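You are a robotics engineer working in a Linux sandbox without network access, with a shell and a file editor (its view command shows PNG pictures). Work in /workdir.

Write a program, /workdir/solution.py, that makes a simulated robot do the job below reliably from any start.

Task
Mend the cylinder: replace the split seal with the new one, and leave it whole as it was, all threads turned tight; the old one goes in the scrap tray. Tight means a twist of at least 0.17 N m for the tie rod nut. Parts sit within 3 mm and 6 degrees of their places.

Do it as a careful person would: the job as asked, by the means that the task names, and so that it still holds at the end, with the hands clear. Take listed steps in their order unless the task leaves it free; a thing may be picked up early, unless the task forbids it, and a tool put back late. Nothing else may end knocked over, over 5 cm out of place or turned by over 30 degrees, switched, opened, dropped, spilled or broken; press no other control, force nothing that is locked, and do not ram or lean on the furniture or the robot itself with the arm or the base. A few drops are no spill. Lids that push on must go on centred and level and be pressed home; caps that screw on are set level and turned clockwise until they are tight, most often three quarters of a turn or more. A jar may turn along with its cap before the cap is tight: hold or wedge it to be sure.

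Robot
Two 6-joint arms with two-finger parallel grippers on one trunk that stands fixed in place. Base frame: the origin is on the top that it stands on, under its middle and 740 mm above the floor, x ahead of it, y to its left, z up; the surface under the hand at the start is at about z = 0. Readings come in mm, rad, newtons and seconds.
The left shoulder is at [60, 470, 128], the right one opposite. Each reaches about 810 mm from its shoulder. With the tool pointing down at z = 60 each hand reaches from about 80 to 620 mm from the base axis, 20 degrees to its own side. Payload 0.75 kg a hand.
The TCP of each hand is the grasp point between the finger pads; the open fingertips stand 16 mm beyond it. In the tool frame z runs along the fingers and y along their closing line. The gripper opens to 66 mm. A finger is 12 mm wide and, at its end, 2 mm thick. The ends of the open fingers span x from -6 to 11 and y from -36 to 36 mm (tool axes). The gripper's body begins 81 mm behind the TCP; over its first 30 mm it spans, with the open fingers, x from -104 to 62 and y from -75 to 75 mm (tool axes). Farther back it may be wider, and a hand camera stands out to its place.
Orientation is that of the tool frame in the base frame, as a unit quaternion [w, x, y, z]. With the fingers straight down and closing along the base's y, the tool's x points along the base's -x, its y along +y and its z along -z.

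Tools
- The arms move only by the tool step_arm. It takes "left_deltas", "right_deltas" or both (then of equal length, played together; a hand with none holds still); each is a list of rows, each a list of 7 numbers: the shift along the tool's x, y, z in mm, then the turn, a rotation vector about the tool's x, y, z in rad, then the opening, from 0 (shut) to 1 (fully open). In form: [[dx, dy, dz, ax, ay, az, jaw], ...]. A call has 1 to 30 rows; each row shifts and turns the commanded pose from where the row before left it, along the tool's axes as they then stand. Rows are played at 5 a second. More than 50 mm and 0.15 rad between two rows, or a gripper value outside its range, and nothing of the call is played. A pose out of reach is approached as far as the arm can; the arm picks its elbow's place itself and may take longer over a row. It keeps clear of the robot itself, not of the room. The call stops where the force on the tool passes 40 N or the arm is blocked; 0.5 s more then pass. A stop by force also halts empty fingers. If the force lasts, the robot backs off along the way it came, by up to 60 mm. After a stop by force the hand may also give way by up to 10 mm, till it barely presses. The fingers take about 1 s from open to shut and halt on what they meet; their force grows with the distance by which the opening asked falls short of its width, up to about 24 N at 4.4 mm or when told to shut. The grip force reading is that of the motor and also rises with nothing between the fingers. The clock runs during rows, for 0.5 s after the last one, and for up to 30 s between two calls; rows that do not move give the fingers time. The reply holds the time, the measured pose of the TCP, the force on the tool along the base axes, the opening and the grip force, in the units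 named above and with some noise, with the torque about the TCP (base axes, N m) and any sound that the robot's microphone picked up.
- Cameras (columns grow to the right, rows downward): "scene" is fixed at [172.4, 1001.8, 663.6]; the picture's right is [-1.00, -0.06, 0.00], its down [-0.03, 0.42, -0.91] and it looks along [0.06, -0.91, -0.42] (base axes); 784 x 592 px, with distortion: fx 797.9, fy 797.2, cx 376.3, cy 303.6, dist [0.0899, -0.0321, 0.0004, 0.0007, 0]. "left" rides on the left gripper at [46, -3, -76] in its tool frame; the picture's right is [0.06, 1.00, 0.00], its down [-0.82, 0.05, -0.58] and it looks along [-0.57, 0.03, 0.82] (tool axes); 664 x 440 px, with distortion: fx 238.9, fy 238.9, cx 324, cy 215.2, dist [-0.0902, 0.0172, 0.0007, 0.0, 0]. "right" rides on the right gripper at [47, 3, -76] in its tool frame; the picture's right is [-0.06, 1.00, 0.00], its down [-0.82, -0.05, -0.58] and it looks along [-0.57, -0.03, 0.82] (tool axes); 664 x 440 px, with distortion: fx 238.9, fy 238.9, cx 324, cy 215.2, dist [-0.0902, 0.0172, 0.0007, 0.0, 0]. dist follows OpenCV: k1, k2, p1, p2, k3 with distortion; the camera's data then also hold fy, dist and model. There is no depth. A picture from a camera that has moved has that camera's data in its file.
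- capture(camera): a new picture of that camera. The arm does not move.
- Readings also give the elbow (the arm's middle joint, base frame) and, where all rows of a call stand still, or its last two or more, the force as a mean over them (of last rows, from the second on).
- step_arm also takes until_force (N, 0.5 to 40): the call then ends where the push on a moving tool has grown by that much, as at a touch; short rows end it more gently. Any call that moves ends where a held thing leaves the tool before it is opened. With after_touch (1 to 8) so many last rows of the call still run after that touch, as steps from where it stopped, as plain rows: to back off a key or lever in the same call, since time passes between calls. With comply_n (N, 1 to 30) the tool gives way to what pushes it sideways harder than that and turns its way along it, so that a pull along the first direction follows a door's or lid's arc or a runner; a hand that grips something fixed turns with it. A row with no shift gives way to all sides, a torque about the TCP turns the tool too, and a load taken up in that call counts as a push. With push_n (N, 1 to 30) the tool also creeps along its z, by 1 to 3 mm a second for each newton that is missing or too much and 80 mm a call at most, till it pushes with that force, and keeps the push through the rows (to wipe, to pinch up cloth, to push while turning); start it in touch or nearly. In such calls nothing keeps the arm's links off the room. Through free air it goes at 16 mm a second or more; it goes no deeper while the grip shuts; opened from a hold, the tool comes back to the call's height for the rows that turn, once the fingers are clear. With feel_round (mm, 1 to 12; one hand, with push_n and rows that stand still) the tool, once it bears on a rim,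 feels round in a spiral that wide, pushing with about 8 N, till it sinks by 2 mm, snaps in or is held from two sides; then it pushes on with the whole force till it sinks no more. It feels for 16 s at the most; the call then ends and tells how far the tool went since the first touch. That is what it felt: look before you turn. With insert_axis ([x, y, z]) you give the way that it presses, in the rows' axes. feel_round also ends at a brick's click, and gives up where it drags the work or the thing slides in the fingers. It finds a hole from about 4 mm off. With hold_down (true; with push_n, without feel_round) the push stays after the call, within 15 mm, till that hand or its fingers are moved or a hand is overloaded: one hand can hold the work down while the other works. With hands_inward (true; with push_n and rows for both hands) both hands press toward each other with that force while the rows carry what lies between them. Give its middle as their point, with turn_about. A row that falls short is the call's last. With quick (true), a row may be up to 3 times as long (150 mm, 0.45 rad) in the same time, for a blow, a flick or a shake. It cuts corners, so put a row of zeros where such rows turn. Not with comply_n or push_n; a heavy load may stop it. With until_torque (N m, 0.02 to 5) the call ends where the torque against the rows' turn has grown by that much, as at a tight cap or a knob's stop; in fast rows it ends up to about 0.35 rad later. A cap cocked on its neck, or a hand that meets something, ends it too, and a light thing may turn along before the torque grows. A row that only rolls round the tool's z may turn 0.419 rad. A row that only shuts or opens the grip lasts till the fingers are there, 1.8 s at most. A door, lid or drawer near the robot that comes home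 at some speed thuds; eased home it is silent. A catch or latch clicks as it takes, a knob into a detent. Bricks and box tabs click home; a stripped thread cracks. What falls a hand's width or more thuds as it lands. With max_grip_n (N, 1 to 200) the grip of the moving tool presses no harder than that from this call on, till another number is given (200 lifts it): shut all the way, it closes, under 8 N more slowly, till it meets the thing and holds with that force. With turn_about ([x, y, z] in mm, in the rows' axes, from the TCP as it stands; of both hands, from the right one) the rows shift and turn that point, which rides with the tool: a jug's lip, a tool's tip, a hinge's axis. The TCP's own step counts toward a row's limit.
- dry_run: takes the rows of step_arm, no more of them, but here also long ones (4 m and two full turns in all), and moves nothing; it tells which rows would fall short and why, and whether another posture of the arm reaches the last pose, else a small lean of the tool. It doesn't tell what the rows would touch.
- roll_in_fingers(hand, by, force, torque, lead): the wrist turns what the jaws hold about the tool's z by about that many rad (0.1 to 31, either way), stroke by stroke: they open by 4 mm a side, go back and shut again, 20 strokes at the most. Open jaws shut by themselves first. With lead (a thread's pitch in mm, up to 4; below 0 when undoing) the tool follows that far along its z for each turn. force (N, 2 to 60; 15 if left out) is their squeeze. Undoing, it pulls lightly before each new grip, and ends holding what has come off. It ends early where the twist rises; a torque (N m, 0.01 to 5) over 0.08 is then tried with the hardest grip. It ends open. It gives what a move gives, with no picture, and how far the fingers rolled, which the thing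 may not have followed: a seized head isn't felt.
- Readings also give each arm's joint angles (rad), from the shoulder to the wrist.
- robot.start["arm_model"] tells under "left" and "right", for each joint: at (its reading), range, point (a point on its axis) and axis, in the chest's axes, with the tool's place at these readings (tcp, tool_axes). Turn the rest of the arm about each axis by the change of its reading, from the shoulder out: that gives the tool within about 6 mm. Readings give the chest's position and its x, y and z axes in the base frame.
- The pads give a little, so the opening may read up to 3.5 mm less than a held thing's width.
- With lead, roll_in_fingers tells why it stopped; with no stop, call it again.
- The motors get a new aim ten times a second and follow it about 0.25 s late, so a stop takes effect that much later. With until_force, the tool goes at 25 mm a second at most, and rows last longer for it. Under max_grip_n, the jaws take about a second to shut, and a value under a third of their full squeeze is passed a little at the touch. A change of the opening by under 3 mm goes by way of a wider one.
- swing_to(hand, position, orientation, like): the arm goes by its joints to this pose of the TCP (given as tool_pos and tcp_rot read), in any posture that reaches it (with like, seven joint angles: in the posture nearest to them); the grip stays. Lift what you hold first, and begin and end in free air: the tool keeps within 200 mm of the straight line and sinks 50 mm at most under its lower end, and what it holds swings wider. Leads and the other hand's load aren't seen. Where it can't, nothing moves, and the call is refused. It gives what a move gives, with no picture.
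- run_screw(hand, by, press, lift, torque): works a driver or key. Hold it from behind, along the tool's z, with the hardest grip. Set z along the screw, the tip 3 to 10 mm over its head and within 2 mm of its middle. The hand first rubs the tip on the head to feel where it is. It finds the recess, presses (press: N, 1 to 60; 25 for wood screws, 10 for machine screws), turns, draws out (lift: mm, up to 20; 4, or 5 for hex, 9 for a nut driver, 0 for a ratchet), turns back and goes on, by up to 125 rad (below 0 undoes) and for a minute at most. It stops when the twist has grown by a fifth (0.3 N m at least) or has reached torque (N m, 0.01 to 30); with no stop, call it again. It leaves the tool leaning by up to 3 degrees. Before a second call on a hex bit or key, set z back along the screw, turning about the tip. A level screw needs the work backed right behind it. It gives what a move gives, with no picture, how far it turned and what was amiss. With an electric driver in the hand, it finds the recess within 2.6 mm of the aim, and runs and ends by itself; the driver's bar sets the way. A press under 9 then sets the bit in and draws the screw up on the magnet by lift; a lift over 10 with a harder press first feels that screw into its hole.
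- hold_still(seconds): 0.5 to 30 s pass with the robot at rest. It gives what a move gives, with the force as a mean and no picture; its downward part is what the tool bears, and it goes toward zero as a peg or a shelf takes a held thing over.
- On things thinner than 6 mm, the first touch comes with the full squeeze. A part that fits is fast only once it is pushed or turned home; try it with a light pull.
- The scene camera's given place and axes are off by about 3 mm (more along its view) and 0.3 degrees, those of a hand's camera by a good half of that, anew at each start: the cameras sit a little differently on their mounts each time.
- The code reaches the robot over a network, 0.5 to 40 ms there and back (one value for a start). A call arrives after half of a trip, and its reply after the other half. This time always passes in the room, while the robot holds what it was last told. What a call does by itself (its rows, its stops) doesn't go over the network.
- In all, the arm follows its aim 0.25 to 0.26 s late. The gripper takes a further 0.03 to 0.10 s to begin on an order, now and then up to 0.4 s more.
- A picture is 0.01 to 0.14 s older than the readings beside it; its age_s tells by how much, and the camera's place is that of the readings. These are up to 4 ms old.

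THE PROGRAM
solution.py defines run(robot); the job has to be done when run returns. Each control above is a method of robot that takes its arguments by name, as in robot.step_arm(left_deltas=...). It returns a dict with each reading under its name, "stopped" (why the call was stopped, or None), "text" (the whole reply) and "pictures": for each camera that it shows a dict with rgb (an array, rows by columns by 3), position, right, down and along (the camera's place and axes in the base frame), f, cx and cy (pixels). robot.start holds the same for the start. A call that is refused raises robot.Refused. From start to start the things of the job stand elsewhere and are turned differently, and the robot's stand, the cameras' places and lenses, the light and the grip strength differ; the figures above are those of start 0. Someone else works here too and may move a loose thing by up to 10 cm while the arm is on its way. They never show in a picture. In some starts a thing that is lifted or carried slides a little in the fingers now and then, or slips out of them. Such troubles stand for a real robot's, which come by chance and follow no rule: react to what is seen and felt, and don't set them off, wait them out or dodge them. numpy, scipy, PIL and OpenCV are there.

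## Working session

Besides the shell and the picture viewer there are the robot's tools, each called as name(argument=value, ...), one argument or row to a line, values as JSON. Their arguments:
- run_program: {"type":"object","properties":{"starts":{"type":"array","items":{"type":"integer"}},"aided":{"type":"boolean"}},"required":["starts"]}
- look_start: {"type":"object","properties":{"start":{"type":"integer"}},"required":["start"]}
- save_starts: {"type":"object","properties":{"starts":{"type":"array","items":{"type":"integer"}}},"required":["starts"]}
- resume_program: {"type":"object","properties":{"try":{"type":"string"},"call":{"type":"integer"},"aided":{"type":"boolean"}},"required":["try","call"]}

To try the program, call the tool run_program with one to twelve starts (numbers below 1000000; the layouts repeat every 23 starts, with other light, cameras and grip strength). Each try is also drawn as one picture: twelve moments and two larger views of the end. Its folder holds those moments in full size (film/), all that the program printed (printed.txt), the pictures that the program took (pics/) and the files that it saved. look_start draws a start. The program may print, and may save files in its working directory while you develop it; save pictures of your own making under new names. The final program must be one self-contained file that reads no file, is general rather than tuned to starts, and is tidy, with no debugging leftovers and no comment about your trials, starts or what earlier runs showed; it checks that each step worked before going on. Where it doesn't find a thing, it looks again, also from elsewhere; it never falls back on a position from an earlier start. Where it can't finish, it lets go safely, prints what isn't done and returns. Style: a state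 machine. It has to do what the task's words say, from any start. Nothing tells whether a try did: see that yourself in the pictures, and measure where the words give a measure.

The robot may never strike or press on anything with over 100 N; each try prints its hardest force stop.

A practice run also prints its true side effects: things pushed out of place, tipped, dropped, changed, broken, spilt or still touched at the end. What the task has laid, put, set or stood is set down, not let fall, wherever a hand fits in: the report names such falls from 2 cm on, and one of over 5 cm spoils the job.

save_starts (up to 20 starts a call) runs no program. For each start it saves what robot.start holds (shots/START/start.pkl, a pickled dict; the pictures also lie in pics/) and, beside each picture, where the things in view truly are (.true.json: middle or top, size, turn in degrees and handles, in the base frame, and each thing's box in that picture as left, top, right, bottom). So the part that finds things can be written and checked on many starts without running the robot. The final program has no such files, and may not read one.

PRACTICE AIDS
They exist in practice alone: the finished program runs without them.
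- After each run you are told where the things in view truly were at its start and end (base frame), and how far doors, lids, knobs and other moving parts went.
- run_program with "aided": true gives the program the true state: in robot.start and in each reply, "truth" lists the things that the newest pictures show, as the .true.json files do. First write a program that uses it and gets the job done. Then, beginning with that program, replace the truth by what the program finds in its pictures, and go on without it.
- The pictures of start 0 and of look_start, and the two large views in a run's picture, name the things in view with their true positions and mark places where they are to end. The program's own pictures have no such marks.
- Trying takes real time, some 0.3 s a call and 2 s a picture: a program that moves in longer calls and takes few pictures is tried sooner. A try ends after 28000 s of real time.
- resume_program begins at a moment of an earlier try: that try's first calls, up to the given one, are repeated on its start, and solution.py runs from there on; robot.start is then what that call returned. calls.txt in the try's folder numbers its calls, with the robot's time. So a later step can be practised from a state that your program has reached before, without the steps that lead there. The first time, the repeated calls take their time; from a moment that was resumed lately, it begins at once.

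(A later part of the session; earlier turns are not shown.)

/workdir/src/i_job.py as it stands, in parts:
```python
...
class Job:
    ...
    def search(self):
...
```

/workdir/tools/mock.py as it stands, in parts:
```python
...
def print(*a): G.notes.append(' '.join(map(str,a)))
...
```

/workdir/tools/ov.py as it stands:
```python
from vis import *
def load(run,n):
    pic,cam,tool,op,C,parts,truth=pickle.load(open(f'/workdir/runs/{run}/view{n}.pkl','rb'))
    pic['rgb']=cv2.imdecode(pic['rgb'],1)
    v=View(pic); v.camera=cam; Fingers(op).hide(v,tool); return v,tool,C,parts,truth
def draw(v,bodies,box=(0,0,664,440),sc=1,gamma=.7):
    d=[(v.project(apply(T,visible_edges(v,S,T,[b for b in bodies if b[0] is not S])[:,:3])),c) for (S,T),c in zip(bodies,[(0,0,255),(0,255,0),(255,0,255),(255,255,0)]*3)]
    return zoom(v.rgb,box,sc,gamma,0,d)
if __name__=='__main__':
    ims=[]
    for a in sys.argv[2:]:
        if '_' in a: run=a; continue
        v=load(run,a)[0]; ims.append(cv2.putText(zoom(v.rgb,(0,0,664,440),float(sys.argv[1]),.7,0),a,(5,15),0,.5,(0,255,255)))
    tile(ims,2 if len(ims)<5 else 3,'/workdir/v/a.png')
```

View /workdir/runs/037_start186/film.png

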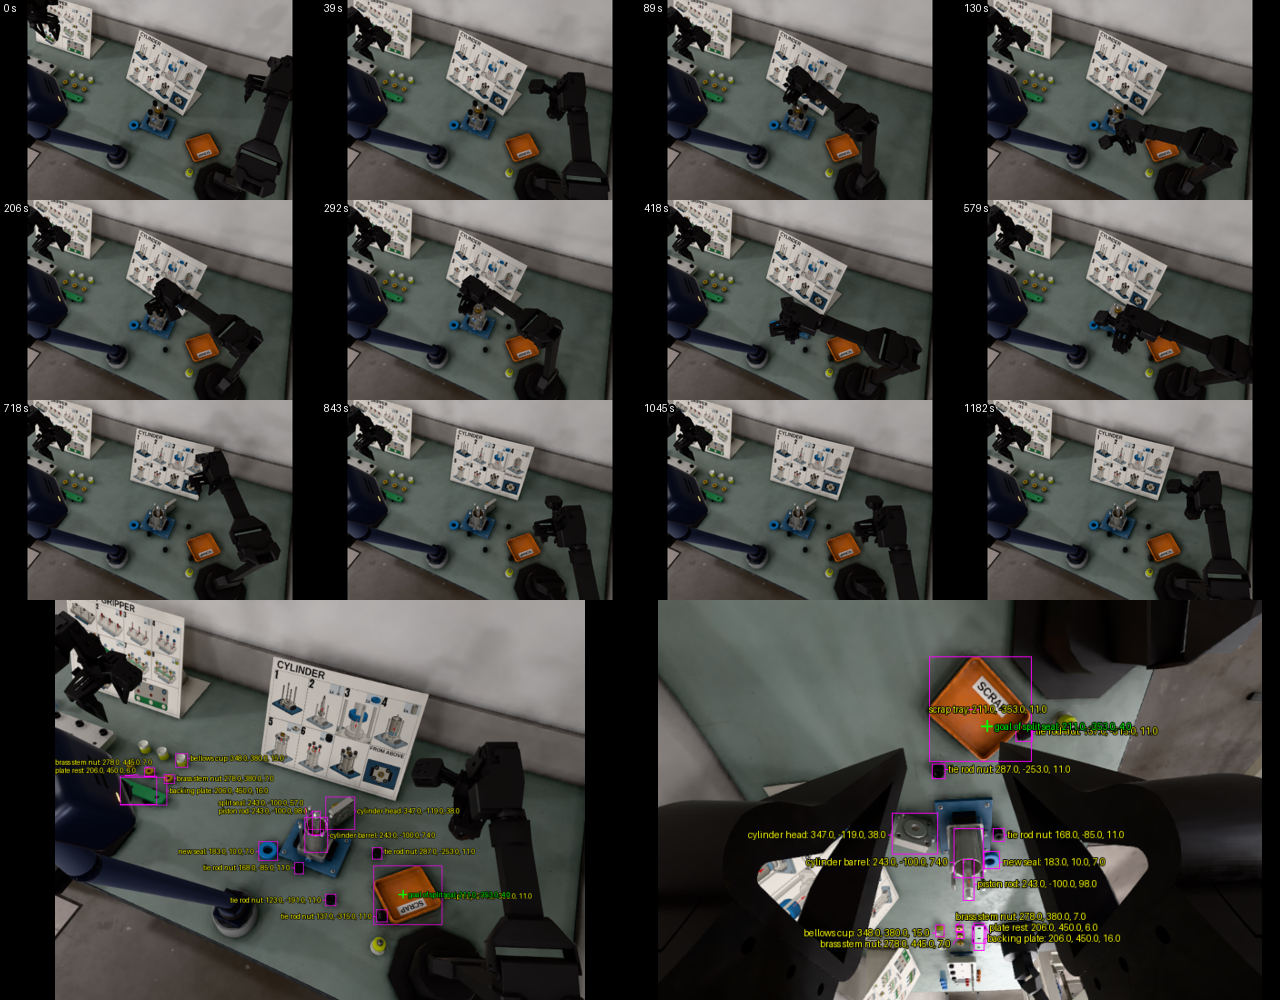

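```bash
cd /workdir && f=runs/037_start186/log.txt; for c in $(grep "^   ! .*passed its limit" $f | awk '{print $2}'); do grep "^$c " runs/037_start186/replies.txt | cut -c1-100; done; echo; grep -h "  travel" runs/02[3459]_*/log.txt runs/03*/log.txt | python3 -c "
import sys,re,numpy as np
P=np.array([re.search(r'\[([^\]]*)\]',l).group(1).split() for l in sys.stdin],float); print(len(P),P.min(0),P.max(0)); print(P[np.argsort(P[:,1])[:60:4]].round().tolist()); L=P[P[:,2]<150]; print(L.min(0),L.max(0))"; grep "sight.* r .* -[56][0-9][0-9]\.[0-9]* *2[0-9][0-9]" $f | cut -c1-120 | head -8; python3 - <<'E'
import pickle,glob
for f in sorted(glob.glob('/workdir/shots/*/start.pkl'))[:14]:
    s=pickle.load(open(f,'rb')); print(f.split('/')[-2],[round(x) for x in s['pictures']['scene']['position']],end='; ')
E
cd tools; python3 ov.py 1 037_start186 246 248 250 $(grep "sight.* r .* -[56][0-9][0-9]\.[0-9]* *2[0-9][0-9]" ../$f | head -1 | awk '{print $2}'); cat ../src/f_search.py
```

```text
447 825.9 step_arm {'right_deltas': 25} right [310.3, -668.6, 269.3] [0.8, -0.3, 2.8] [0.05, 0.06, 0
465 876.3 step_arm {'right_deltas': 25} right [311.1, -667.6, 270.5] [2.1, -2.2, 3.8] [0.12, 0.16, 0
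483 926.4 step_arm {'right_deltas': 25} right [310.2, -666.9, 269.4] [0.8, 0.9, 2.8] [0.01, 0.0, 0.0
501 976.8 step_arm {'right_deltas': 25} right [308.9, -668.4, 268.3] [2.9, -2.7, 3.4] [0.14, 0.16, 0
519 1027.4 step_arm {'right_deltas': 25} right [311.9, -667.2, 268.0] [1.3, -0.8, 3.7] [-0.1, -0.09,
537 1077.9 step_arm {'right_deltas': 25} right [309.7, -667.1, 270.1] [2.4, -1.8, 3.7] [0.24, 0.23, 
555 1127.1 step_arm {'right_deltas': 25} right [310.1, -667.0, 271.0] [1.9, -1.1, 2.1] [0.0, 0.0, 0.
573 1175.9 step_arm {'right_deltas': 25} right [312.4, -667.7, 268.5] [3.2, -2.6, 4.2] [0.15, 0.18, 

4693 [ -10.1 -646.8   41.8] [545.3 410.1 300. ]
[[264.0, -647.0, 270.0], [398.0, -602.0, 99.0], [206.0, -573.0, 270.0], [319.0, -563.0, 140.0], [319.0, -561.0, 140.0], [304.0, -560.0, 140.0], [318.0, -557.0, 68.0], [451.0, -553.0, 138.0], [326.0, -551.0, 66.0], [331.0, -550.0, 99.0], [480.0, -547.0, 98.0], [333.0, -543.0, 99.0], [326.0, -530.0, 100.0], [295.0, -528.0, 270.0], [382.0, -523.0, 270.0]]
[  40.6 -612.5   41.8] [535.5 258.3 141.3]
  sight 294 r 0.90/59 fix [-0.  -0.1  0.1  0.1 -0.   0. ] at [ 178.4 -513.8  270.8]
  sight 315 r 1.00/4 fix [0. 0. 0. 0. 0. 0.] at [ 296.  -528.7  264.7]
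  sight 371 r 0.00/0 fix [0. 0. 0. 0. 0. 0.] at [ 340.6 -510.8  268.2]
  sight 396 r 0.00/0 fix [0. 0. 0. 0. 0. 0.] at [ 421.3 -564.3  263.6]
  sight 404 r 0.97/29 fix [0. 0. 0. 0. 0. 0.] at [ 159.7 -520.1  268.6]
  sight 427 r 0.00/0 fix [0. 0. 0. 0. 0. 0.] at [ 216.5 -605.1  266.5]
  sight 429 r 0.00/0 fix [0. 0. 0. 0. 0. 0.] at [ 526.2 -596.2  262.5]
0 [172, 1002, 664]; 1 [-299, 600, 788]; 10 [-314, 559, 366]; 11 [-526, 592, 801]; 2 [-398, -390, 841]; 3 [-87, -249, 1025]; 4 [-260, 231, 796]; 5 [-45, 579, 954]; 6 [-154, -431, 967]; 7 [-275, 522, 918]; 8 [-161, 603, 876]; 9 [-198, -375, 1007]; # --------------------------------------------------------------------------------------
# Searching a picture for a thing by its colours
# --------------------------------------------------------------------------------------


def ramp(values, none, full):
    return ((values - none) / (full - none)).clip(0, 1).astype(np.float32)


def colour_layers(view):
    """How much each pixel looks like each material, judged against the colour of the bench."""
    red, green, blue = cv2.split(np.log(cv2.GaussianBlur(view.rgb.astype(np.float32), (0, 0), 1) + 8))
    tones = cv2.merge([red - green, blue - green, (red + green + blue) / 3])
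    pixels = np.mgrid[4:view.width:8, 4:view.height:8].reshape(2, -1).T
    ground = view.on_level(pixels, 0)
    samples = tones[pixels[:, 1], pixels[:, 0]]
    near = view.shows(pixels) & (abs(ground[:, :2] - [250, 0]) < [300, 550]).all(1)
    greenish = (abs(samples[:, :2] - [-0.12, -0.05]) < [0.2, 0.22]).all(1) & (samples[:, 2] > 3.7)
    if (near & greenish).sum() > 30:
        samples = samples[near & greenish]
    bench = np.array([np.percentile(samples[:, 0], 30), *np.median(samples[:, 1:], axis=0)])
    for _ in range(4):
        misses = np.linalg.norm(samples[:, :2] - bench[:2], axis=1)
        bench = np.median(samples[misses <= max(0.05, misses.min())], axis=0)
    redder, bluer, lighter = cv2.split(tones - bench.astype(np.float32))
    slope = np.sqrt(view.slopes[0] ** 2 + view.slopes[1] ** 2).max(2)
    return {"bench": ramp(np.hypot(redder, 0.6 * bluer), 0.085, 0.045) * ramp(lighter, -1.2, -0.9),
            "blue": ramp(bluer - redder, 0.2, 0.4), "bright blue": ramp(bluer - redder, 0.6, 1.0),
            "warm": ramp(redder - bluer, 0.45, 0.8), "orange": ramp(redder, 0.3, 0.5) * ramp(bluer, -0.1, -0.3),
            "dark": ramp(lighter, -0.5, -1.0) * ramp(abs(redder - bluer), 0.6, 0.4),
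            "pale": ramp(lighter, 0.05, 0.25) * ramp(abs(redder - bluer), 0.6, 0.4), "edge": saturate(slope)}


def ring(inner, outer):
    return lambda x, y: (inner <= np.hypot(x, y)) & (np.hypot(x, y) <= outer)


def frame(half_x, half_y, inner, outer):
    """The band that lies from inner to outer beyond a rectangle."""
    def inside(x, y):
        beyond = np.maximum(abs(x) - half_x, abs(y) - half_y)
        return (inner <= beyond) & (beyond <= outer)
    return inside


class Pattern:
    """Patches of colour that give a thing away. Each is a weight, a layer, a height and a level shape.

    They lie within radius of its middle and are tried every step millimetres, at each of the turns;
    a score under least means that it is not there."""

    def __init__(self, radius, step, turns, least, *patches):
        self.radius, self.step, self.turns, self.least, self.patches = radius, step, turns, least, patches

    def candidates(self, view, around, reach, count=3):
        """The likeliest places within reach of a point and on its level, best first: (score, pose)."""
        layers, step, level = colour_layers(view), self.step, around[2]
        offsets = np.arange(-reach - self.radius, reach + self.radius + step, step)
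        grid = np.stack(np.meshgrid(around[0] + offsets, around[1] + offsets, indexing="ij"), -1)
        x, y = np.mgrid[-self.radius:self.radius + 0.1:step, -self.radius:self.radius + 0.1:step]
        maps = [self.level_map(view, layers[layer], grid, level + height) for _, layer, height, _ in self.patches]
        scores = np.zeros((len(self.turns), *grid.shape[:2]), np.float32)
        for score, turn in zip(scores, self.turns):
            for (weight, _, _, shape), (values, seen) in zip(self.patches, maps):
                kernel = np.float32(shape(x * np.cos(turn) + y * np.sin(turn), y * np.cos(turn) - x * np.sin(turn)))
                total, share = (cv2.filter2D(m, -1, kernel / kernel.sum()) for m in (values, seen))
                score += weight * total / np.maximum(share, 0.7 if weight > 0 else 0.05)
        best, found = scores.max(0), []
        best[np.linalg.norm(grid - around[:2], axis=2) > reach] = -1
        for _ in range(count):
            i, j = np.unravel_index(best.argmax(), best.shape)
            found.append((float(best[i, j]), pose([*grid[i, j], level], rot(Z * self.turns[scores[:, i, j].argmax()]))))
            best[np.linalg.norm(grid - grid[i, j], axis=2) < 0.6 * self.radius] = -1
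        return found

    @staticmethod
    def level_map(view, layer, grid, height):
        points = apply(inv(view.camera), np.dstack([grid, np.full(grid.shape[:2], height)]))
        pixels = view.pixels(points)
        seen = np.float32(view.shows(pixels.reshape(-1, 2)).reshape(grid.shape[:2]) & (points[..., 2] > 20))
        return cv2.remap(layer, np.float32(pixels), None, cv2.INTER_LINEAR) * seen, seen


CYLINDER_LOOKS = Pattern(96, 4, np.radians(np.arange(-90, 90, 7.5)), 0.45,
                         (0.7, "blue", 10, frame(60, 80, -18, -2)), (-0.7, "blue", 5, frame(60, 80, 7, 16)),
                         (-0.3, "bright blue", 10, frame(60, 80, -18, -2)), (0.25, "warm", 143, ring(0, 13)),
                         (0.3, "dark", 145, lambda x, y: np.hypot(abs(x) - 28, abs(y) - 28) < 9))
TRAY_LOOKS = Pattern(92, 4, np.radians(np.arange(-90, 90, 5)), 0.55,
                     (1, "orange", 16, frame(65, 55, -25, 0)), (-1, "orange", 16, frame(65, 55, 2, 12)))
NEW_SEAL_LOOKS, OLD_SEAL_LOOKS = (Pattern(40, 2.5, [0], 0.5, (1, layer, 10, ring(14, 23)), (-1, layer, 7, ring(33, 40)))
                                  for layer in ("bright blue", "warm"))
NUT_LOOKS = Pattern(30, 2, [0], 0.5, (1, "dark", 11, ring(0, 11)), (-1, "dark", 11, ring(23, 30)))
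HEAD_LOOKS = Pattern(60, 2, np.radians(np.arange(-45, 45, 7.5)), 0.6,
                     (0.6, "warm", 37, ring(6, 14)), (-0.6, "warm", 37, ring(27, 33)),
                     (0.8, "edge", 22.5, frame(38, 38, -1.2, 1.2)), (-0.3, "bench", 22.5, frame(38, 38, -12, -2)))
BARREL_LOOKS = Pattern(39, 1.5, [0], 0.12, (1.5, "edge", 79.3, ring(24, 29)), (-1, "edge", 79.3, ring(17, 21)),
                       (-1, "edge", 79.3, ring(33, 38)))
LYING_BARREL_LOOKS = Pattern(68, 4, [0], 0.3, (1, "pale", 35, ring(0, 24)), (-1, "pale", 35, ring(58, 68)))
```

View /workdir/v/a.png

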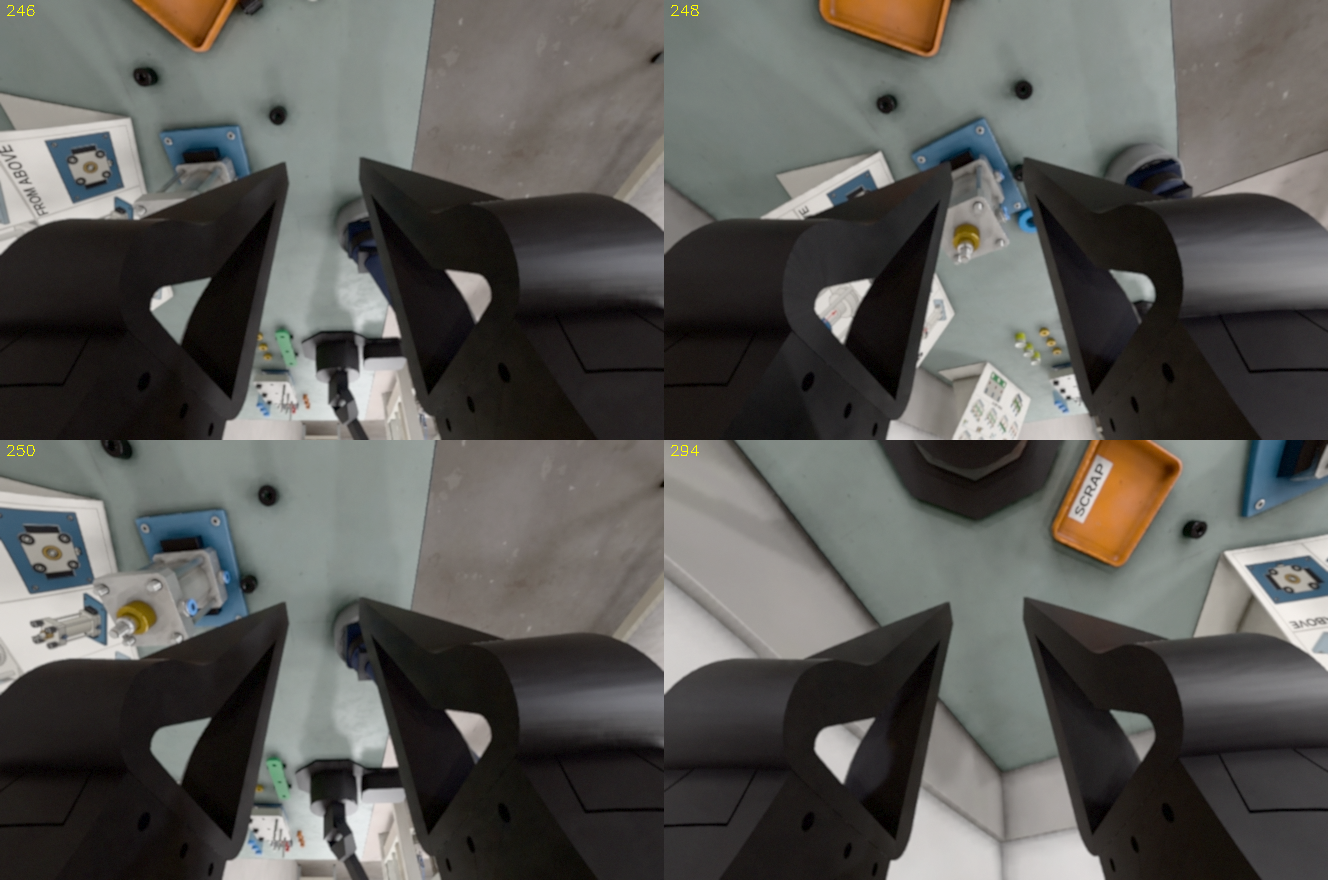

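```bash
cd /workdir; wc -l src/*.py; cat src/a_geometry.py src/b_vision.py src/c_models.py
```

```text
   100 src/a_geometry.py
   325 src/b_vision.py
    62 src/c_models.py
   322 src/d_arm.py
   113 src/e_bench.py
    98 src/f_search.py
   503 src/g_cell.py
   214 src/h_plan.py
   493 src/i_job.py
  2230 total
"""Mends a tie rod cylinder: takes it apart, scraps the split seal, fits the new one and tightens the nuts."""

from dataclasses import dataclass
from enum import Enum, auto
from functools import lru_cache

import cv2
import numpy as np

# --------------------------------------------------------------------------------------
# Rigid motions: 4 x 4 matrices, millimetres and radians
# --------------------------------------------------------------------------------------

X, Y, Z = np.eye(3)


def rot(vector):
    return cv2.Rodrigues(np.asarray(vector, float))[0]


def rot_log(R):
    axis = np.array([R[2, 1] - R[1, 2], R[0, 2] - R[2, 0], R[1, 0] - R[0, 1]]) / 2
    sine, cosine = np.linalg.norm(axis), (np.trace(R) - 1) / 2
    if cosine < -0.99:
        return cv2.Rodrigues(np.ascontiguousarray(R))[0].ravel()
    return axis * (np.arctan2(sine, cosine) / sine if sine > 1e-12 else 1.0)


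def cross_matrix(v):
    return np.cross(np.eye(3), v)


def quaternion_axes(quaternion):
    w, *vector = unit(np.array(quaternion, float))
    return np.eye(3) + 2 * cross_matrix(vector) @ (w * np.eye(3) + cross_matrix(vector))


def pose(position=(0, 0, 0), R=None):
    T = np.eye(4)
    T[:3, 3] = position
    if R is not None:
        T[:3, :3] = R
    return T


def inv(T):
    return pose(-T[:3, :3].T @ T[:3, 3], T[:3, :3].T)


def apply(T, points):
    return np.asarray(points, float) @ T[:3, :3].T + T[:3, 3]


def nudged(T, step):
    """T shifted by step[:3] and turned about its own origin by step[3:], in the parent's axes."""
    return pose(T[:3, 3] + step[:3], rot(step[3:]) @ T[:3, :3])


def difference(goal, T):
    """The step for which nudged(T, step) is goal."""
    return np.r_[goal[:3, 3] - T[:3, 3], rot_log(goal[:3, :3] @ T[:3, :3].T)]


def between(a, b, share):
    return nudged(a, share * difference(b, a))


def nearest_rotation(M):
    U, _, V = np.linalg.svd(M)
    return U @ np.diag([1, 1, np.linalg.det(U @ V)]) @ V


def unit(v):
    return v / np.maximum(np.linalg.norm(v, axis=-1, keepdims=True), 1e-12)


def raised(T, height):
    return pose(Z * height) @ T


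def yaw_of(T):
    """How far T is turned about the vertical, judged by its y axis."""
    return float(np.arctan2(-T[0, 1], T[1, 1]))


def lean_of(T):
    return float(np.arccos(np.clip(T[2, 2], -1, 1)))


def upright(T, z=0.0):
    return pose([*T[:2, 3], z], rot(Z * yaw_of(T)))


def apart(A, B):
    """The level distance between two poses."""
    return float(np.linalg.norm(A[:2, 3] - B[:2, 3]))


def wrapped(angle):
    return (angle + np.pi) % (2 * np.pi) - np.pi
# --------------------------------------------------------------------------------------
# Pictures, and solids whose outlines are fitted to them
# --------------------------------------------------------------------------------------

DARK, BLUE, YELLOW, ANY = range(4)      # how a solid differs from what lies beyond its edge


class View:
    """A picture with its lens, the camera's reported pose and its colour gradients."""

    def __init__(self, picture):
        self.rgb = np.asarray(picture["rgb"])
        self.height, self.width = self.rgb.shape[:2]
        self.focal = np.array([picture["f"], picture.get("fy", picture["f"])], float)
        self.centre = np.array([picture["cx"], picture["cy"]], float)
        self.dist = np.asarray(picture.get("dist", np.zeros(5)), float)
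        axes = np.column_stack([picture["right"], picture["down"], picture["along"]])
        self.reported = pose(picture["position"], nearest_rotation(axes))
        self.camera = self.reported
        self.hidden = np.zeros((self.height, self.width), np.uint8)
        smooth = cv2.GaussianBlur(self.rgb.astype(np.float32), (0, 0), 0.7)
        red, green, blue = cv2.split(smooth)
        self.grey = (red + green + blue) / 3
        level = cv2.GaussianBlur(self.grey, (0, 0), 4) + 25
        layers = cv2.merge([self.grey, blue - red, green - (red + blue) / 2])
        self.slopes = [cv2.Sobel(layers, cv2.CV_32F, *d, scale=1 / 8) / level[..., None]
                       for d in ((1, 0), (0, 1))]

    def pixels(self, points):
        """Pixels of points given in the camera's frame."""
        flat = points[..., :2] / np.maximum(points[..., 2:], 1e-3)
        x, y = flat[..., 0], flat[..., 1]
        k1, k2, p1, p2, k3 = self.dist
        rr = np.minimum(x * x + y * y, 9)
        radial = 1 + rr * (k1 + rr * (k2 + rr * k3))
        bent = np.stack([x * radial + 2 * p1 * x * y + p2 * (rr + 2 * x * x),
                         y * radial + p1 * (rr + 2 * y * y) + 2 * p2 * x * y], -1)
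        return bent * self.focal + self.centre

    def project(self, points):
        return self.pixels(apply(inv(self.camera), points))

    def rays(self, pixels):
        matrix = np.array([[self.focal[0], 0, self.centre[0]], [0, self.focal[1], self.centre[1]], [0, 0, 1]])
        flat = cv2.undistortPointsIter(np.asarray(pixels, float).reshape(-1, 1, 2), matrix, self.dist,
                                       None, None, (cv2.TERM_CRITERIA_COUNT, 20, 0)).reshape(-1, 2)
        return unit(np.c_[flat, np.ones(len(flat))]) @ self.camera[:3, :3].T

    def on_level(self, pixels, z):
        """Where the rays through these pixels meet the level plane at height z."""
        rays, eye = self.rays(pixels), self.camera[:3, 3]
        return eye + rays * ((z - eye[2]) / np.minimum(rays[:, 2], -1e-3))[:, None]

    def shows(self, pixels, border=3):
        u, v = np.round(pixels).astype(int).T
        inside = (u >= border) & (v >= border) & (u < self.width - border) & (v < self.height - border)
        return inside & (self.hidden[v.clip(0, self.height - 1), u.clip(0, self.width - 1)] == 0)

    def edge_strength(self, pixels, normals, kinds):
        """How well the picture at pixels[i, j] shows an edge of kinds[i] that faces along normals[i]."""
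        grid = np.ascontiguousarray(pixels, np.float32)
        du, dv = (cv2.remap(s, grid, None, cv2.INTER_LINEAR) for s in self.slopes)
        across = du * normals[:, 0, None, None] + dv * normals[:, 1, None, None]
        along = dv * normals[:, 0, None, None] - du * normals[:, 1, None, None]
        kinds = kinds[:, None]

        def by_kind(slope):
            return np.select([kinds == DARK, kinds == BLUE, kinds == YELLOW],
                             [slope[..., 0], -slope[..., 1], slope[..., 1]], np.linalg.norm(slope, axis=-1))
        return np.maximum(by_kind(across) - 0.7 * abs(by_kind(along)), 0)


def edge_points(points, tangents, outward, kind):
    """Rows of: point, tangent, a direction that leads off the solid, kind."""
    points = np.asarray(points, float).reshape(-1, 3)
    rows = np.empty((len(points), 10))
    rows[:, :3], rows[:, 3:6], rows[:, 6:9], rows[:, 9] = points, tangents, outward, kind
< truncated lines 241-247 >
...p.arange(count) + 0.5) / count, b - a), unit(b - a), outward, kind)


def slab(eye, ways, normal, offset, enter, leave):
    """Narrows the stretches (enter, leave) of the rays eye + t ways to the side normal . x <= offset."""
    rate = ways @ normal
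    t = (offset - eye @ normal) / np.where(abs(rate) < 1e-9, 1e-9, rate)
    return np.where(rate < 0, np.maximum(enter, t), enter), np.where(rate >= 0, np.minimum(leave, t), leave)


class Round:
    """An upright cylinder, perhaps bored. edges: t(op rim), b(ottom rim), s(ides), c(reases), h(ole)."""

    def __init__(self, radius, low, high, kind=ANY, edges="tbs", at=(0, 0), bore=0):
        self.radius, self.low, self.high, self.kind, self.edges = radius, low, high, kind, edges
        self.at, self.bore = np.array([*at, 0.0]), bore

    def outline(self, eye, spacing):
        eye = eye - self.at
        rows = [np.empty((0, 10))]
        count = int(np.clip(2 * np.pi * self.radius / spacing, 12, 90))
        angles = np.arange(count) * 2 * np.pi / count
        radial = np.c_[np.cos(angles), np.sin(angles), np.zeros(count)]
        around = np.cross(Z, radial)
        facing = radial @ eye > self.radius
        for letter, z, up in (("t", self.high, 1), ("b", self.low, -1)):
            if letter in self.edges:
                cap_seen = up * (eye[2] - z) > 0
                ring = edge_points(radial * self.radius + z * Z, around, radial + up * Z, self.kind)
                rows.append(ring[facing != cap_seen])
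                if "c" in self.edges and cap_seen:
                    ring[:, 9] = ANY
                    rows.append(ring[facing])
        if "h" in self.edges and eye[2] > self.high:
            rows.append(edge_points(radial * self.bore + self.high * Z, around, -radial, ANY))
        reach = np.hypot(*eye[:2])
        if "s" in self.edges and reach > self.radius:
            for sign in (-1, 1):
                side = rot(Z * sign * np.arccos(self.radius / reach)) @ np.array([*eye[:2] / reach, 0])
                foot = side * self.radius
                rows.append(line_points(foot + self.low * Z, foot + self.high * Z, spacing, side, self.kind))
        rows = np.vstack(rows)
        rows[:, :3] += self.at
        return rows

    def crossing(self, eye, ways):
        eye = eye - self.at
        a, b = np.maximum((ways[:, :2] ** 2).sum(1), 1e-12), ways[:, :2] @ eye[:2]

        def within(radius):
            root = np.sqrt(np.maximum(b * b - a * (eye[:2] @ eye[:2] - radius ** 2), 0))
            return (-b - root) / a, (-b + root) / a
        enter, leave = within(self.radius)
        enter, leave = slab(eye, ways, Z, self.high, enter, leave)
        enter, leave = slab(eye, ways, -Z, -self.low, enter, leave)
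        if self.bore:
            first, last = within(self.bore)
            enter = np.where((first <= enter) & (enter < last), last, enter)
        return enter, leave


class Prism:
    """An upright prism over a convex polygon (anticlockwise). edges as for Round."""

    def __init__(self, corners, low, high, kind=ANY, edges="tbs"):
        self.corners = np.c_[np.asarray(corners, float), np.zeros(len(corners))]
        self.low, self.high, self.kind, self.edges = low, high, kind, edges
        self.normals = unit(np.cross(np.roll(self.corners, -1, 0) - self.corners, Z))

    def outline(self, eye, spacing):
        rows = [np.empty((0, 10))]
        facing = ((eye - self.corners) * self.normals).sum(1) > 0
        for i, (a, b) in enumerate(zip(self.corners, np.roll(self.corners, -1, 0))):
            for letter, z, up in (("t", self.high, 1), ("b", self.low, -1)):
                cap_seen = up * (eye[2] - z) > 0
                crease = facing[i] and cap_seen
                if letter in self.edges and (facing[i] != cap_seen or crease and "c" in self.edges):
                    rows.append(line_points(a + z * Z, b + z * Z, spacing, self.normals[i] + up * Z,
                                            ANY if crease else self.kind))
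            if "s" in self.edges and facing[i] != facing[i - 1]:
                rows.append(line_points(a + self.low * Z, a + self.high * Z, spacing,
                                        self.normals[i] + self.normals[i - 1], self.kind))
        return np.vstack(rows)

    def crossing(self, eye, ways):
        span = slab(eye, ways, Z, self.high, np.full(len(ways), -1e9), np.full(len(ways), 1e9))
        span = slab(eye, ways, -Z, -self.low, *span)
        for corner, normal in zip(self.corners, self.normals):
            span = slab(eye, ways, normal, corner @ normal, *span)
        return span


class Placed:
    """A solid that stands at a pose within a larger body."""

    def __init__(self, solid, T):
        self.solid, self.T, self.back = solid, T, inv(T)

    def outline(self, eye, spacing):
        rows, R = self.solid.outline(apply(self.back, eye), spacing), self.T[:3, :3]
        return np.c_[apply(self.T, rows[:, :3]), rows[:, 3:6] @ R.T, rows[:, 6:9] @ R.T, rows[:, 9]]

    def crossing(self, eye, ways):
        return self.solid.crossing(apply(self.back, eye), ways @ self.T[:3, :3])


class Silhouette:
    """Solids of one colour, of which only the common outline shows."""

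    def __init__(self, solids):
        self.solids = solids

    def outline(self, eye, spacing):
        rows = np.vstack([solid.outline(eye, spacing) for solid in self.solids])
        beyond = eye + 2 * (rows[:, :3] + 0.3 * rows[:, 6:9] - eye)
        return rows[~covered(eye, beyond, [(self.solids, np.eye(4))])]

    def crossing(self, eye, ways):
        return self.solids[0].crossing(eye, ways)


def placed(solids, T):
    return [Placed(solid, T) for solid in solids]


def covered(eye, points, bodies):
    """Which points lie behind one of the bodies, each a pair of solids and pose."""
    hidden = np.zeros(len(points), bool)
    lengths = np.linalg.norm(points - eye, axis=1)
    for solids, T in bodies:
        local_eye, ways = apply(inv(T), eye), unit(points - eye) @ T[:3, :3]
        for solid in solids:
            enter, leave = solid.crossing(local_eye, ways)
            hidden |= np.minimum(leave, lengths) - np.maximum(enter, 0) > 0.6
    return hidden


def visible_edges(view, solids, T, others):
    """The edge points of a body that the view shows, as rows in the frame of its pose T."""
    eye = view.camera[:3, 3]
    local_eye = apply(inv(T), eye)
    spacing = np.linalg.norm(local_eye) * 3.0 / view.focal[0]
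    rows = np.vstack([solid.outline(local_eye, spacing) for solid in solids])
    points = apply(T, rows[:, :3])
    in_camera = apply(inv(view.camera), points)
    keep = (in_camera[:, 2] > 15) & view.shows(view.pixels(in_camera))
    rows, points = rows[keep], points[keep]
    return rows[~covered(eye, points, [(solids, T), *others])]


def edge_pixels(view, rows, T):
    """Pixels of edge points, and the edges' outward normals in the picture."""
    to_camera = inv(view.camera) @ T
    here, ahead, outside = (view.pixels(apply(to_camera, rows[:, :3] + offset))
                            for offset in (0, 0.2 * rows[:, 3:6], 0.2 * rows[:, 6:9]))
    normals = unit(ahead - here)[:, ::-1] * [1, -1]
    return here, normals * np.where(((outside - here) * normals).sum(1) < 0, -1, 1)[:, None]


def saturate(strength):
    return strength / (strength + 0.05)


def best_shift(view, rows, T, reach):
    """The shift in the picture that lays the edges best on the picture's."""
    rows = rows[::max(1, len(rows) // 250)]
    here, normals = edge_pixels(view, rows, T)
    steps = np.arange(-reach, reach + 0.1, 1.5)
    shifts = np.stack(np.meshgrid(steps, steps), -1).reshape(-1, 2)
    scores = saturate(view.edge_strength(here[:, None] + shifts, normals, rows[:, 9])).mean(0)
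    scores *= 1 - 0.15 * (shifts ** 2).sum(1) / reach ** 2
    return shifts[scores.argmax()]


def match_edges(view, rows, T, reach):
    """For each edge point: its pixel, its normal, the distance to the picture's edge and a weight."""
    here, normals = edge_pixels(view, rows, T)
    offsets = np.arange(-reach - 0.5, reach + 0.6, 0.5)
    line = here[:, None] + normals[:, None] * offsets[:, None]
    sideways = normals[:, None, ::-1] * [1, -1]
    profile = sum(view.edge_strength(line + k * sideways, normals, rows[:, 9]) for k in (-1, 0, 1)) / 3
    middle = profile[:, 1:-1]
    peaks = (middle >= profile[:, :-2]) & (middle > profile[:, 2:])
    merit = peaks * np.sqrt(middle) * np.exp(-0.8 * (offsets[1:-1] / reach) ** 2)
    index, best = np.arange(len(rows)), merit.argmax(1) + 1
    before, peak, after = (profile[index, best + k] for k in (-1, 0, 1))
    distance = offsets[best] + 0.25 * ((before - after) / np.minimum(before - 2 * peak + after, -1e-9)).clip(-1, 1)
    return here, normals, distance, (merit.max(1) > 0) * saturate(peak) ** 2


def pixel_jacobian(view, rows, T, here):
    """How the points' pixels move with a nudge of T."""
    to_camera = inv(view.camera)
    sizes = np.array([0.1] * 3 + [0.001] * 3)
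    return np.stack([(view.pixels(apply(to_camera @ nudged(T, step), rows[:, :3])) - here) / size
                     for step, size in zip(np.diag(sizes), sizes)], -1)


class Fit:
    """The pose of a body as its outline in a view tells it.

    guess and spread (three lengths and three angles, or their covariance) say what is known before. The search
    begins at an offset from the guess, and reaches as many pixels from there. support is the share of the outline
    that the picture confirms."""

    def __init__(self, view, solids, guess, spread, others=(), search=8, offset=(0,) * 6):
        self.view, self.solids, self.others = view, solids, others
        spread = np.asarray(spread, float)
        self.guess, self.prior = guess, np.linalg.inv(spread if spread.ndim == 2 else np.diag(spread ** 2))
        self.pose, self.support, self.count, self.information = nudged(guess, offset), 0.0, 0, self.prior
        self.shift(search)
        for reach in (5, 4, 3, 2, 2):
            self.refine(reach)

    def advance(self, J, residuals, weights):
        information = (J.T * weights) @ J + self.prior
        pull = J.T @ (weights * residuals) + self.prior @ difference(self.guess, self.pose)
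        return np.linalg.solve(information, pull), information

    def shift(self, reach):
        view = self.view
        rows = visible_edges(view, self.solids, self.pose, self.others)
        if len(rows) >= 8:
            shift = best_shift(view, rows, self.pose, reach)
            J = pixel_jacobian(view, rows, self.pose, edge_pixels(view, rows, self.pose)[0]).reshape(-1, 6)
            step, _ = self.advance(J, np.tile(shift, len(rows)), np.full(len(J), 4 / len(rows)))
            self.pose = nudged(self.pose, step)

    def refine(self, reach):
        view = self.view
        rows = visible_edges(view, self.solids, self.pose, self.others)
        self.support, self.count = 0.0, len(rows)
        if not self.count:
            return
        here, normals, distance, weight = match_edges(view, rows, self.pose, reach)
        J = (pixel_jacobian(view, rows, self.pose, here) * normals[..., None]).sum(1)
        step = np.zeros(6)
        for scale in np.linspace(0.5, 0.25, 5) * reach:
            trust = weight / (1 + ((distance - J @ step) / scale) ** 2) ** 1.5
            step, self.information = self.advance(J, distance, trust)
        self.pose = nudged(self.pose, step)
        self.support = float(np.mean((abs(distance - J @ step) < 1.0) & (weight > 0.06)))
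# --------------------------------------------------------------------------------------
# The shapes of the fingers and of the parts
# --------------------------------------------------------------------------------------

# One finger in the tool's frame, y counted outward from the opening: ridge, tip and back edge.
RIDGE, TIP_OUTER, TIP_NEAR, TIP_FAR, BACK = np.array(
    [[18.8, 22.5, -35], [8.4, 1.25, 15.9], [8.1, 0.1, 15.9], [-1.35, -0.05, 15.4], [-22.85, 5.8, -45]])


class Fingers:
    """Both fingers at a given opening, as a solid that Fit can use."""

    def __init__(self, opening):
        self.sides = [(np.array([1, sign, 1]), sign * opening / 2 * Y) for sign in (-1, 1)]

    def outline(self, eye, spacing):
        lines = ((RIDGE, TIP_OUTER, X + Y + Z), (TIP_NEAR, TIP_FAR, Z - Y), (TIP_FAR, BACK, -X - Y))
        return np.vstack([line_points(a * flip + offset, b * flip + offset, spacing, out * flip, DARK)[1:-1]
                          for flip, offset in self.sides for a, b, out in lines])

    def crossing(self, eye, ways):
        return np.zeros(len(ways)), np.zeros(len(ways))

    def hide(self, view, tool):
        """Marks the part of the view that the fingers cover."""
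        shoulder = 0.75 * RIDGE + 0.25 * TIP_OUTER
        corners = np.array([shoulder + 90 * Y, shoulder, TIP_OUTER, TIP_NEAR, TIP_FAR, BACK,
                            BACK + [-7, 2, -20], BACK + [-7, 130, -20]])
        border = np.linspace(corners, np.roll(corners, -1, 0), 8, endpoint=False, axis=1).reshape(-1, 3)
        view.hidden[:] = 0
        for flip, offset in self.sides:
            polygon = view.project(apply(tool, border * flip + offset))
            cv2.fillPoly(view.hidden, [np.round(polygon).astype(np.int32)], 1)
        view.hidden = cv2.dilate(view.hidden, np.ones((5, 5), np.uint8))


def box(half_x, half_y, chamfer=0.0, at=(0, 0)):
    """Corners of a rectangle, anticlockwise, perhaps with its corners cut off."""
    a, b, c = half_x, half_y, chamfer
    half = [(a, c - b), (a, b - c), (a - c, b), (c - a, b)] if chamfer else [(a, -b), (a, b)]
    return np.array(half + [(-x, -y) for x, y in half]) + at


TIE_RODS = np.array([(28, 28), (-28, 28), (-28, -28), (28, -28)], float)

# The fixed base, in its own frame: z = 0 is the bench, the axis of the cylinder is x = y = 0.
BASE = ([Prism(box(59.5, 79.4), 0, 10.2, BLUE), Prism(box(38.2, 38.2, 5.4), 10, 34, ANY, "tsc")]
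        + [Round(5, 10, 12.5, YELLOW, at=(48 * i, 68 * j)) for i in (-1, 1) for j in (-1, 1)]
        + [Prism(box(24.1, 7.7, at=(0, 45.7 * j)), 10, 27.5, DARK) for j in (-1, 1)]
        + [Round(3.75, 34, 141.5, ANY, "s", at=corner) for corner in TIE_RODS])

# The loose parts, each with z = 0 at its foot.
ROD_SEAT = 22.0
ROD = [Round(24.35, 12, 28, ANY, "s"), Round(10.5, 28, 43, ANY, ""), Round(8, 43, 136.8, ANY, "st"),
       Round(4.7, 136.8, 151, ANY, "s")]
NEW_SEAL, OLD_SEAL = ([Round(24.05, 0.5, 12.6, kind, bore=13), Round(22.8, 12.6, 14, kind, "th", bore=13)]
                      for kind in (BLUE, YELLOW))
BARREL = [Round(28.2, 0, 79.3, ANY, "tbsch", bore=24.9)]
HEAD = ([Prism(box(38, 38, 5), 4.6, 22.5, ANY, "tbsc"), Round(14.55, 22.5, 39.5, YELLOW, "tbsh", bore=9.2)]
        + [Round(4.8, 22, 22.5, ANY, "h", at=corner, bore=4.75) for corner in TIE_RODS])
NUT = [Silhouette([Round(11.05, 4.4, 21.8, DARK), Round(7.75, 0.2, 4.4, DARK, "bs")])]
NUT_FACE = [Round(10.25, 22, 22.05, ANY, "b"), Round(5.5, 22, 22.05, DARK, "tb"), Round(4.15, 22, 22.05, DARK, "tb")]
```

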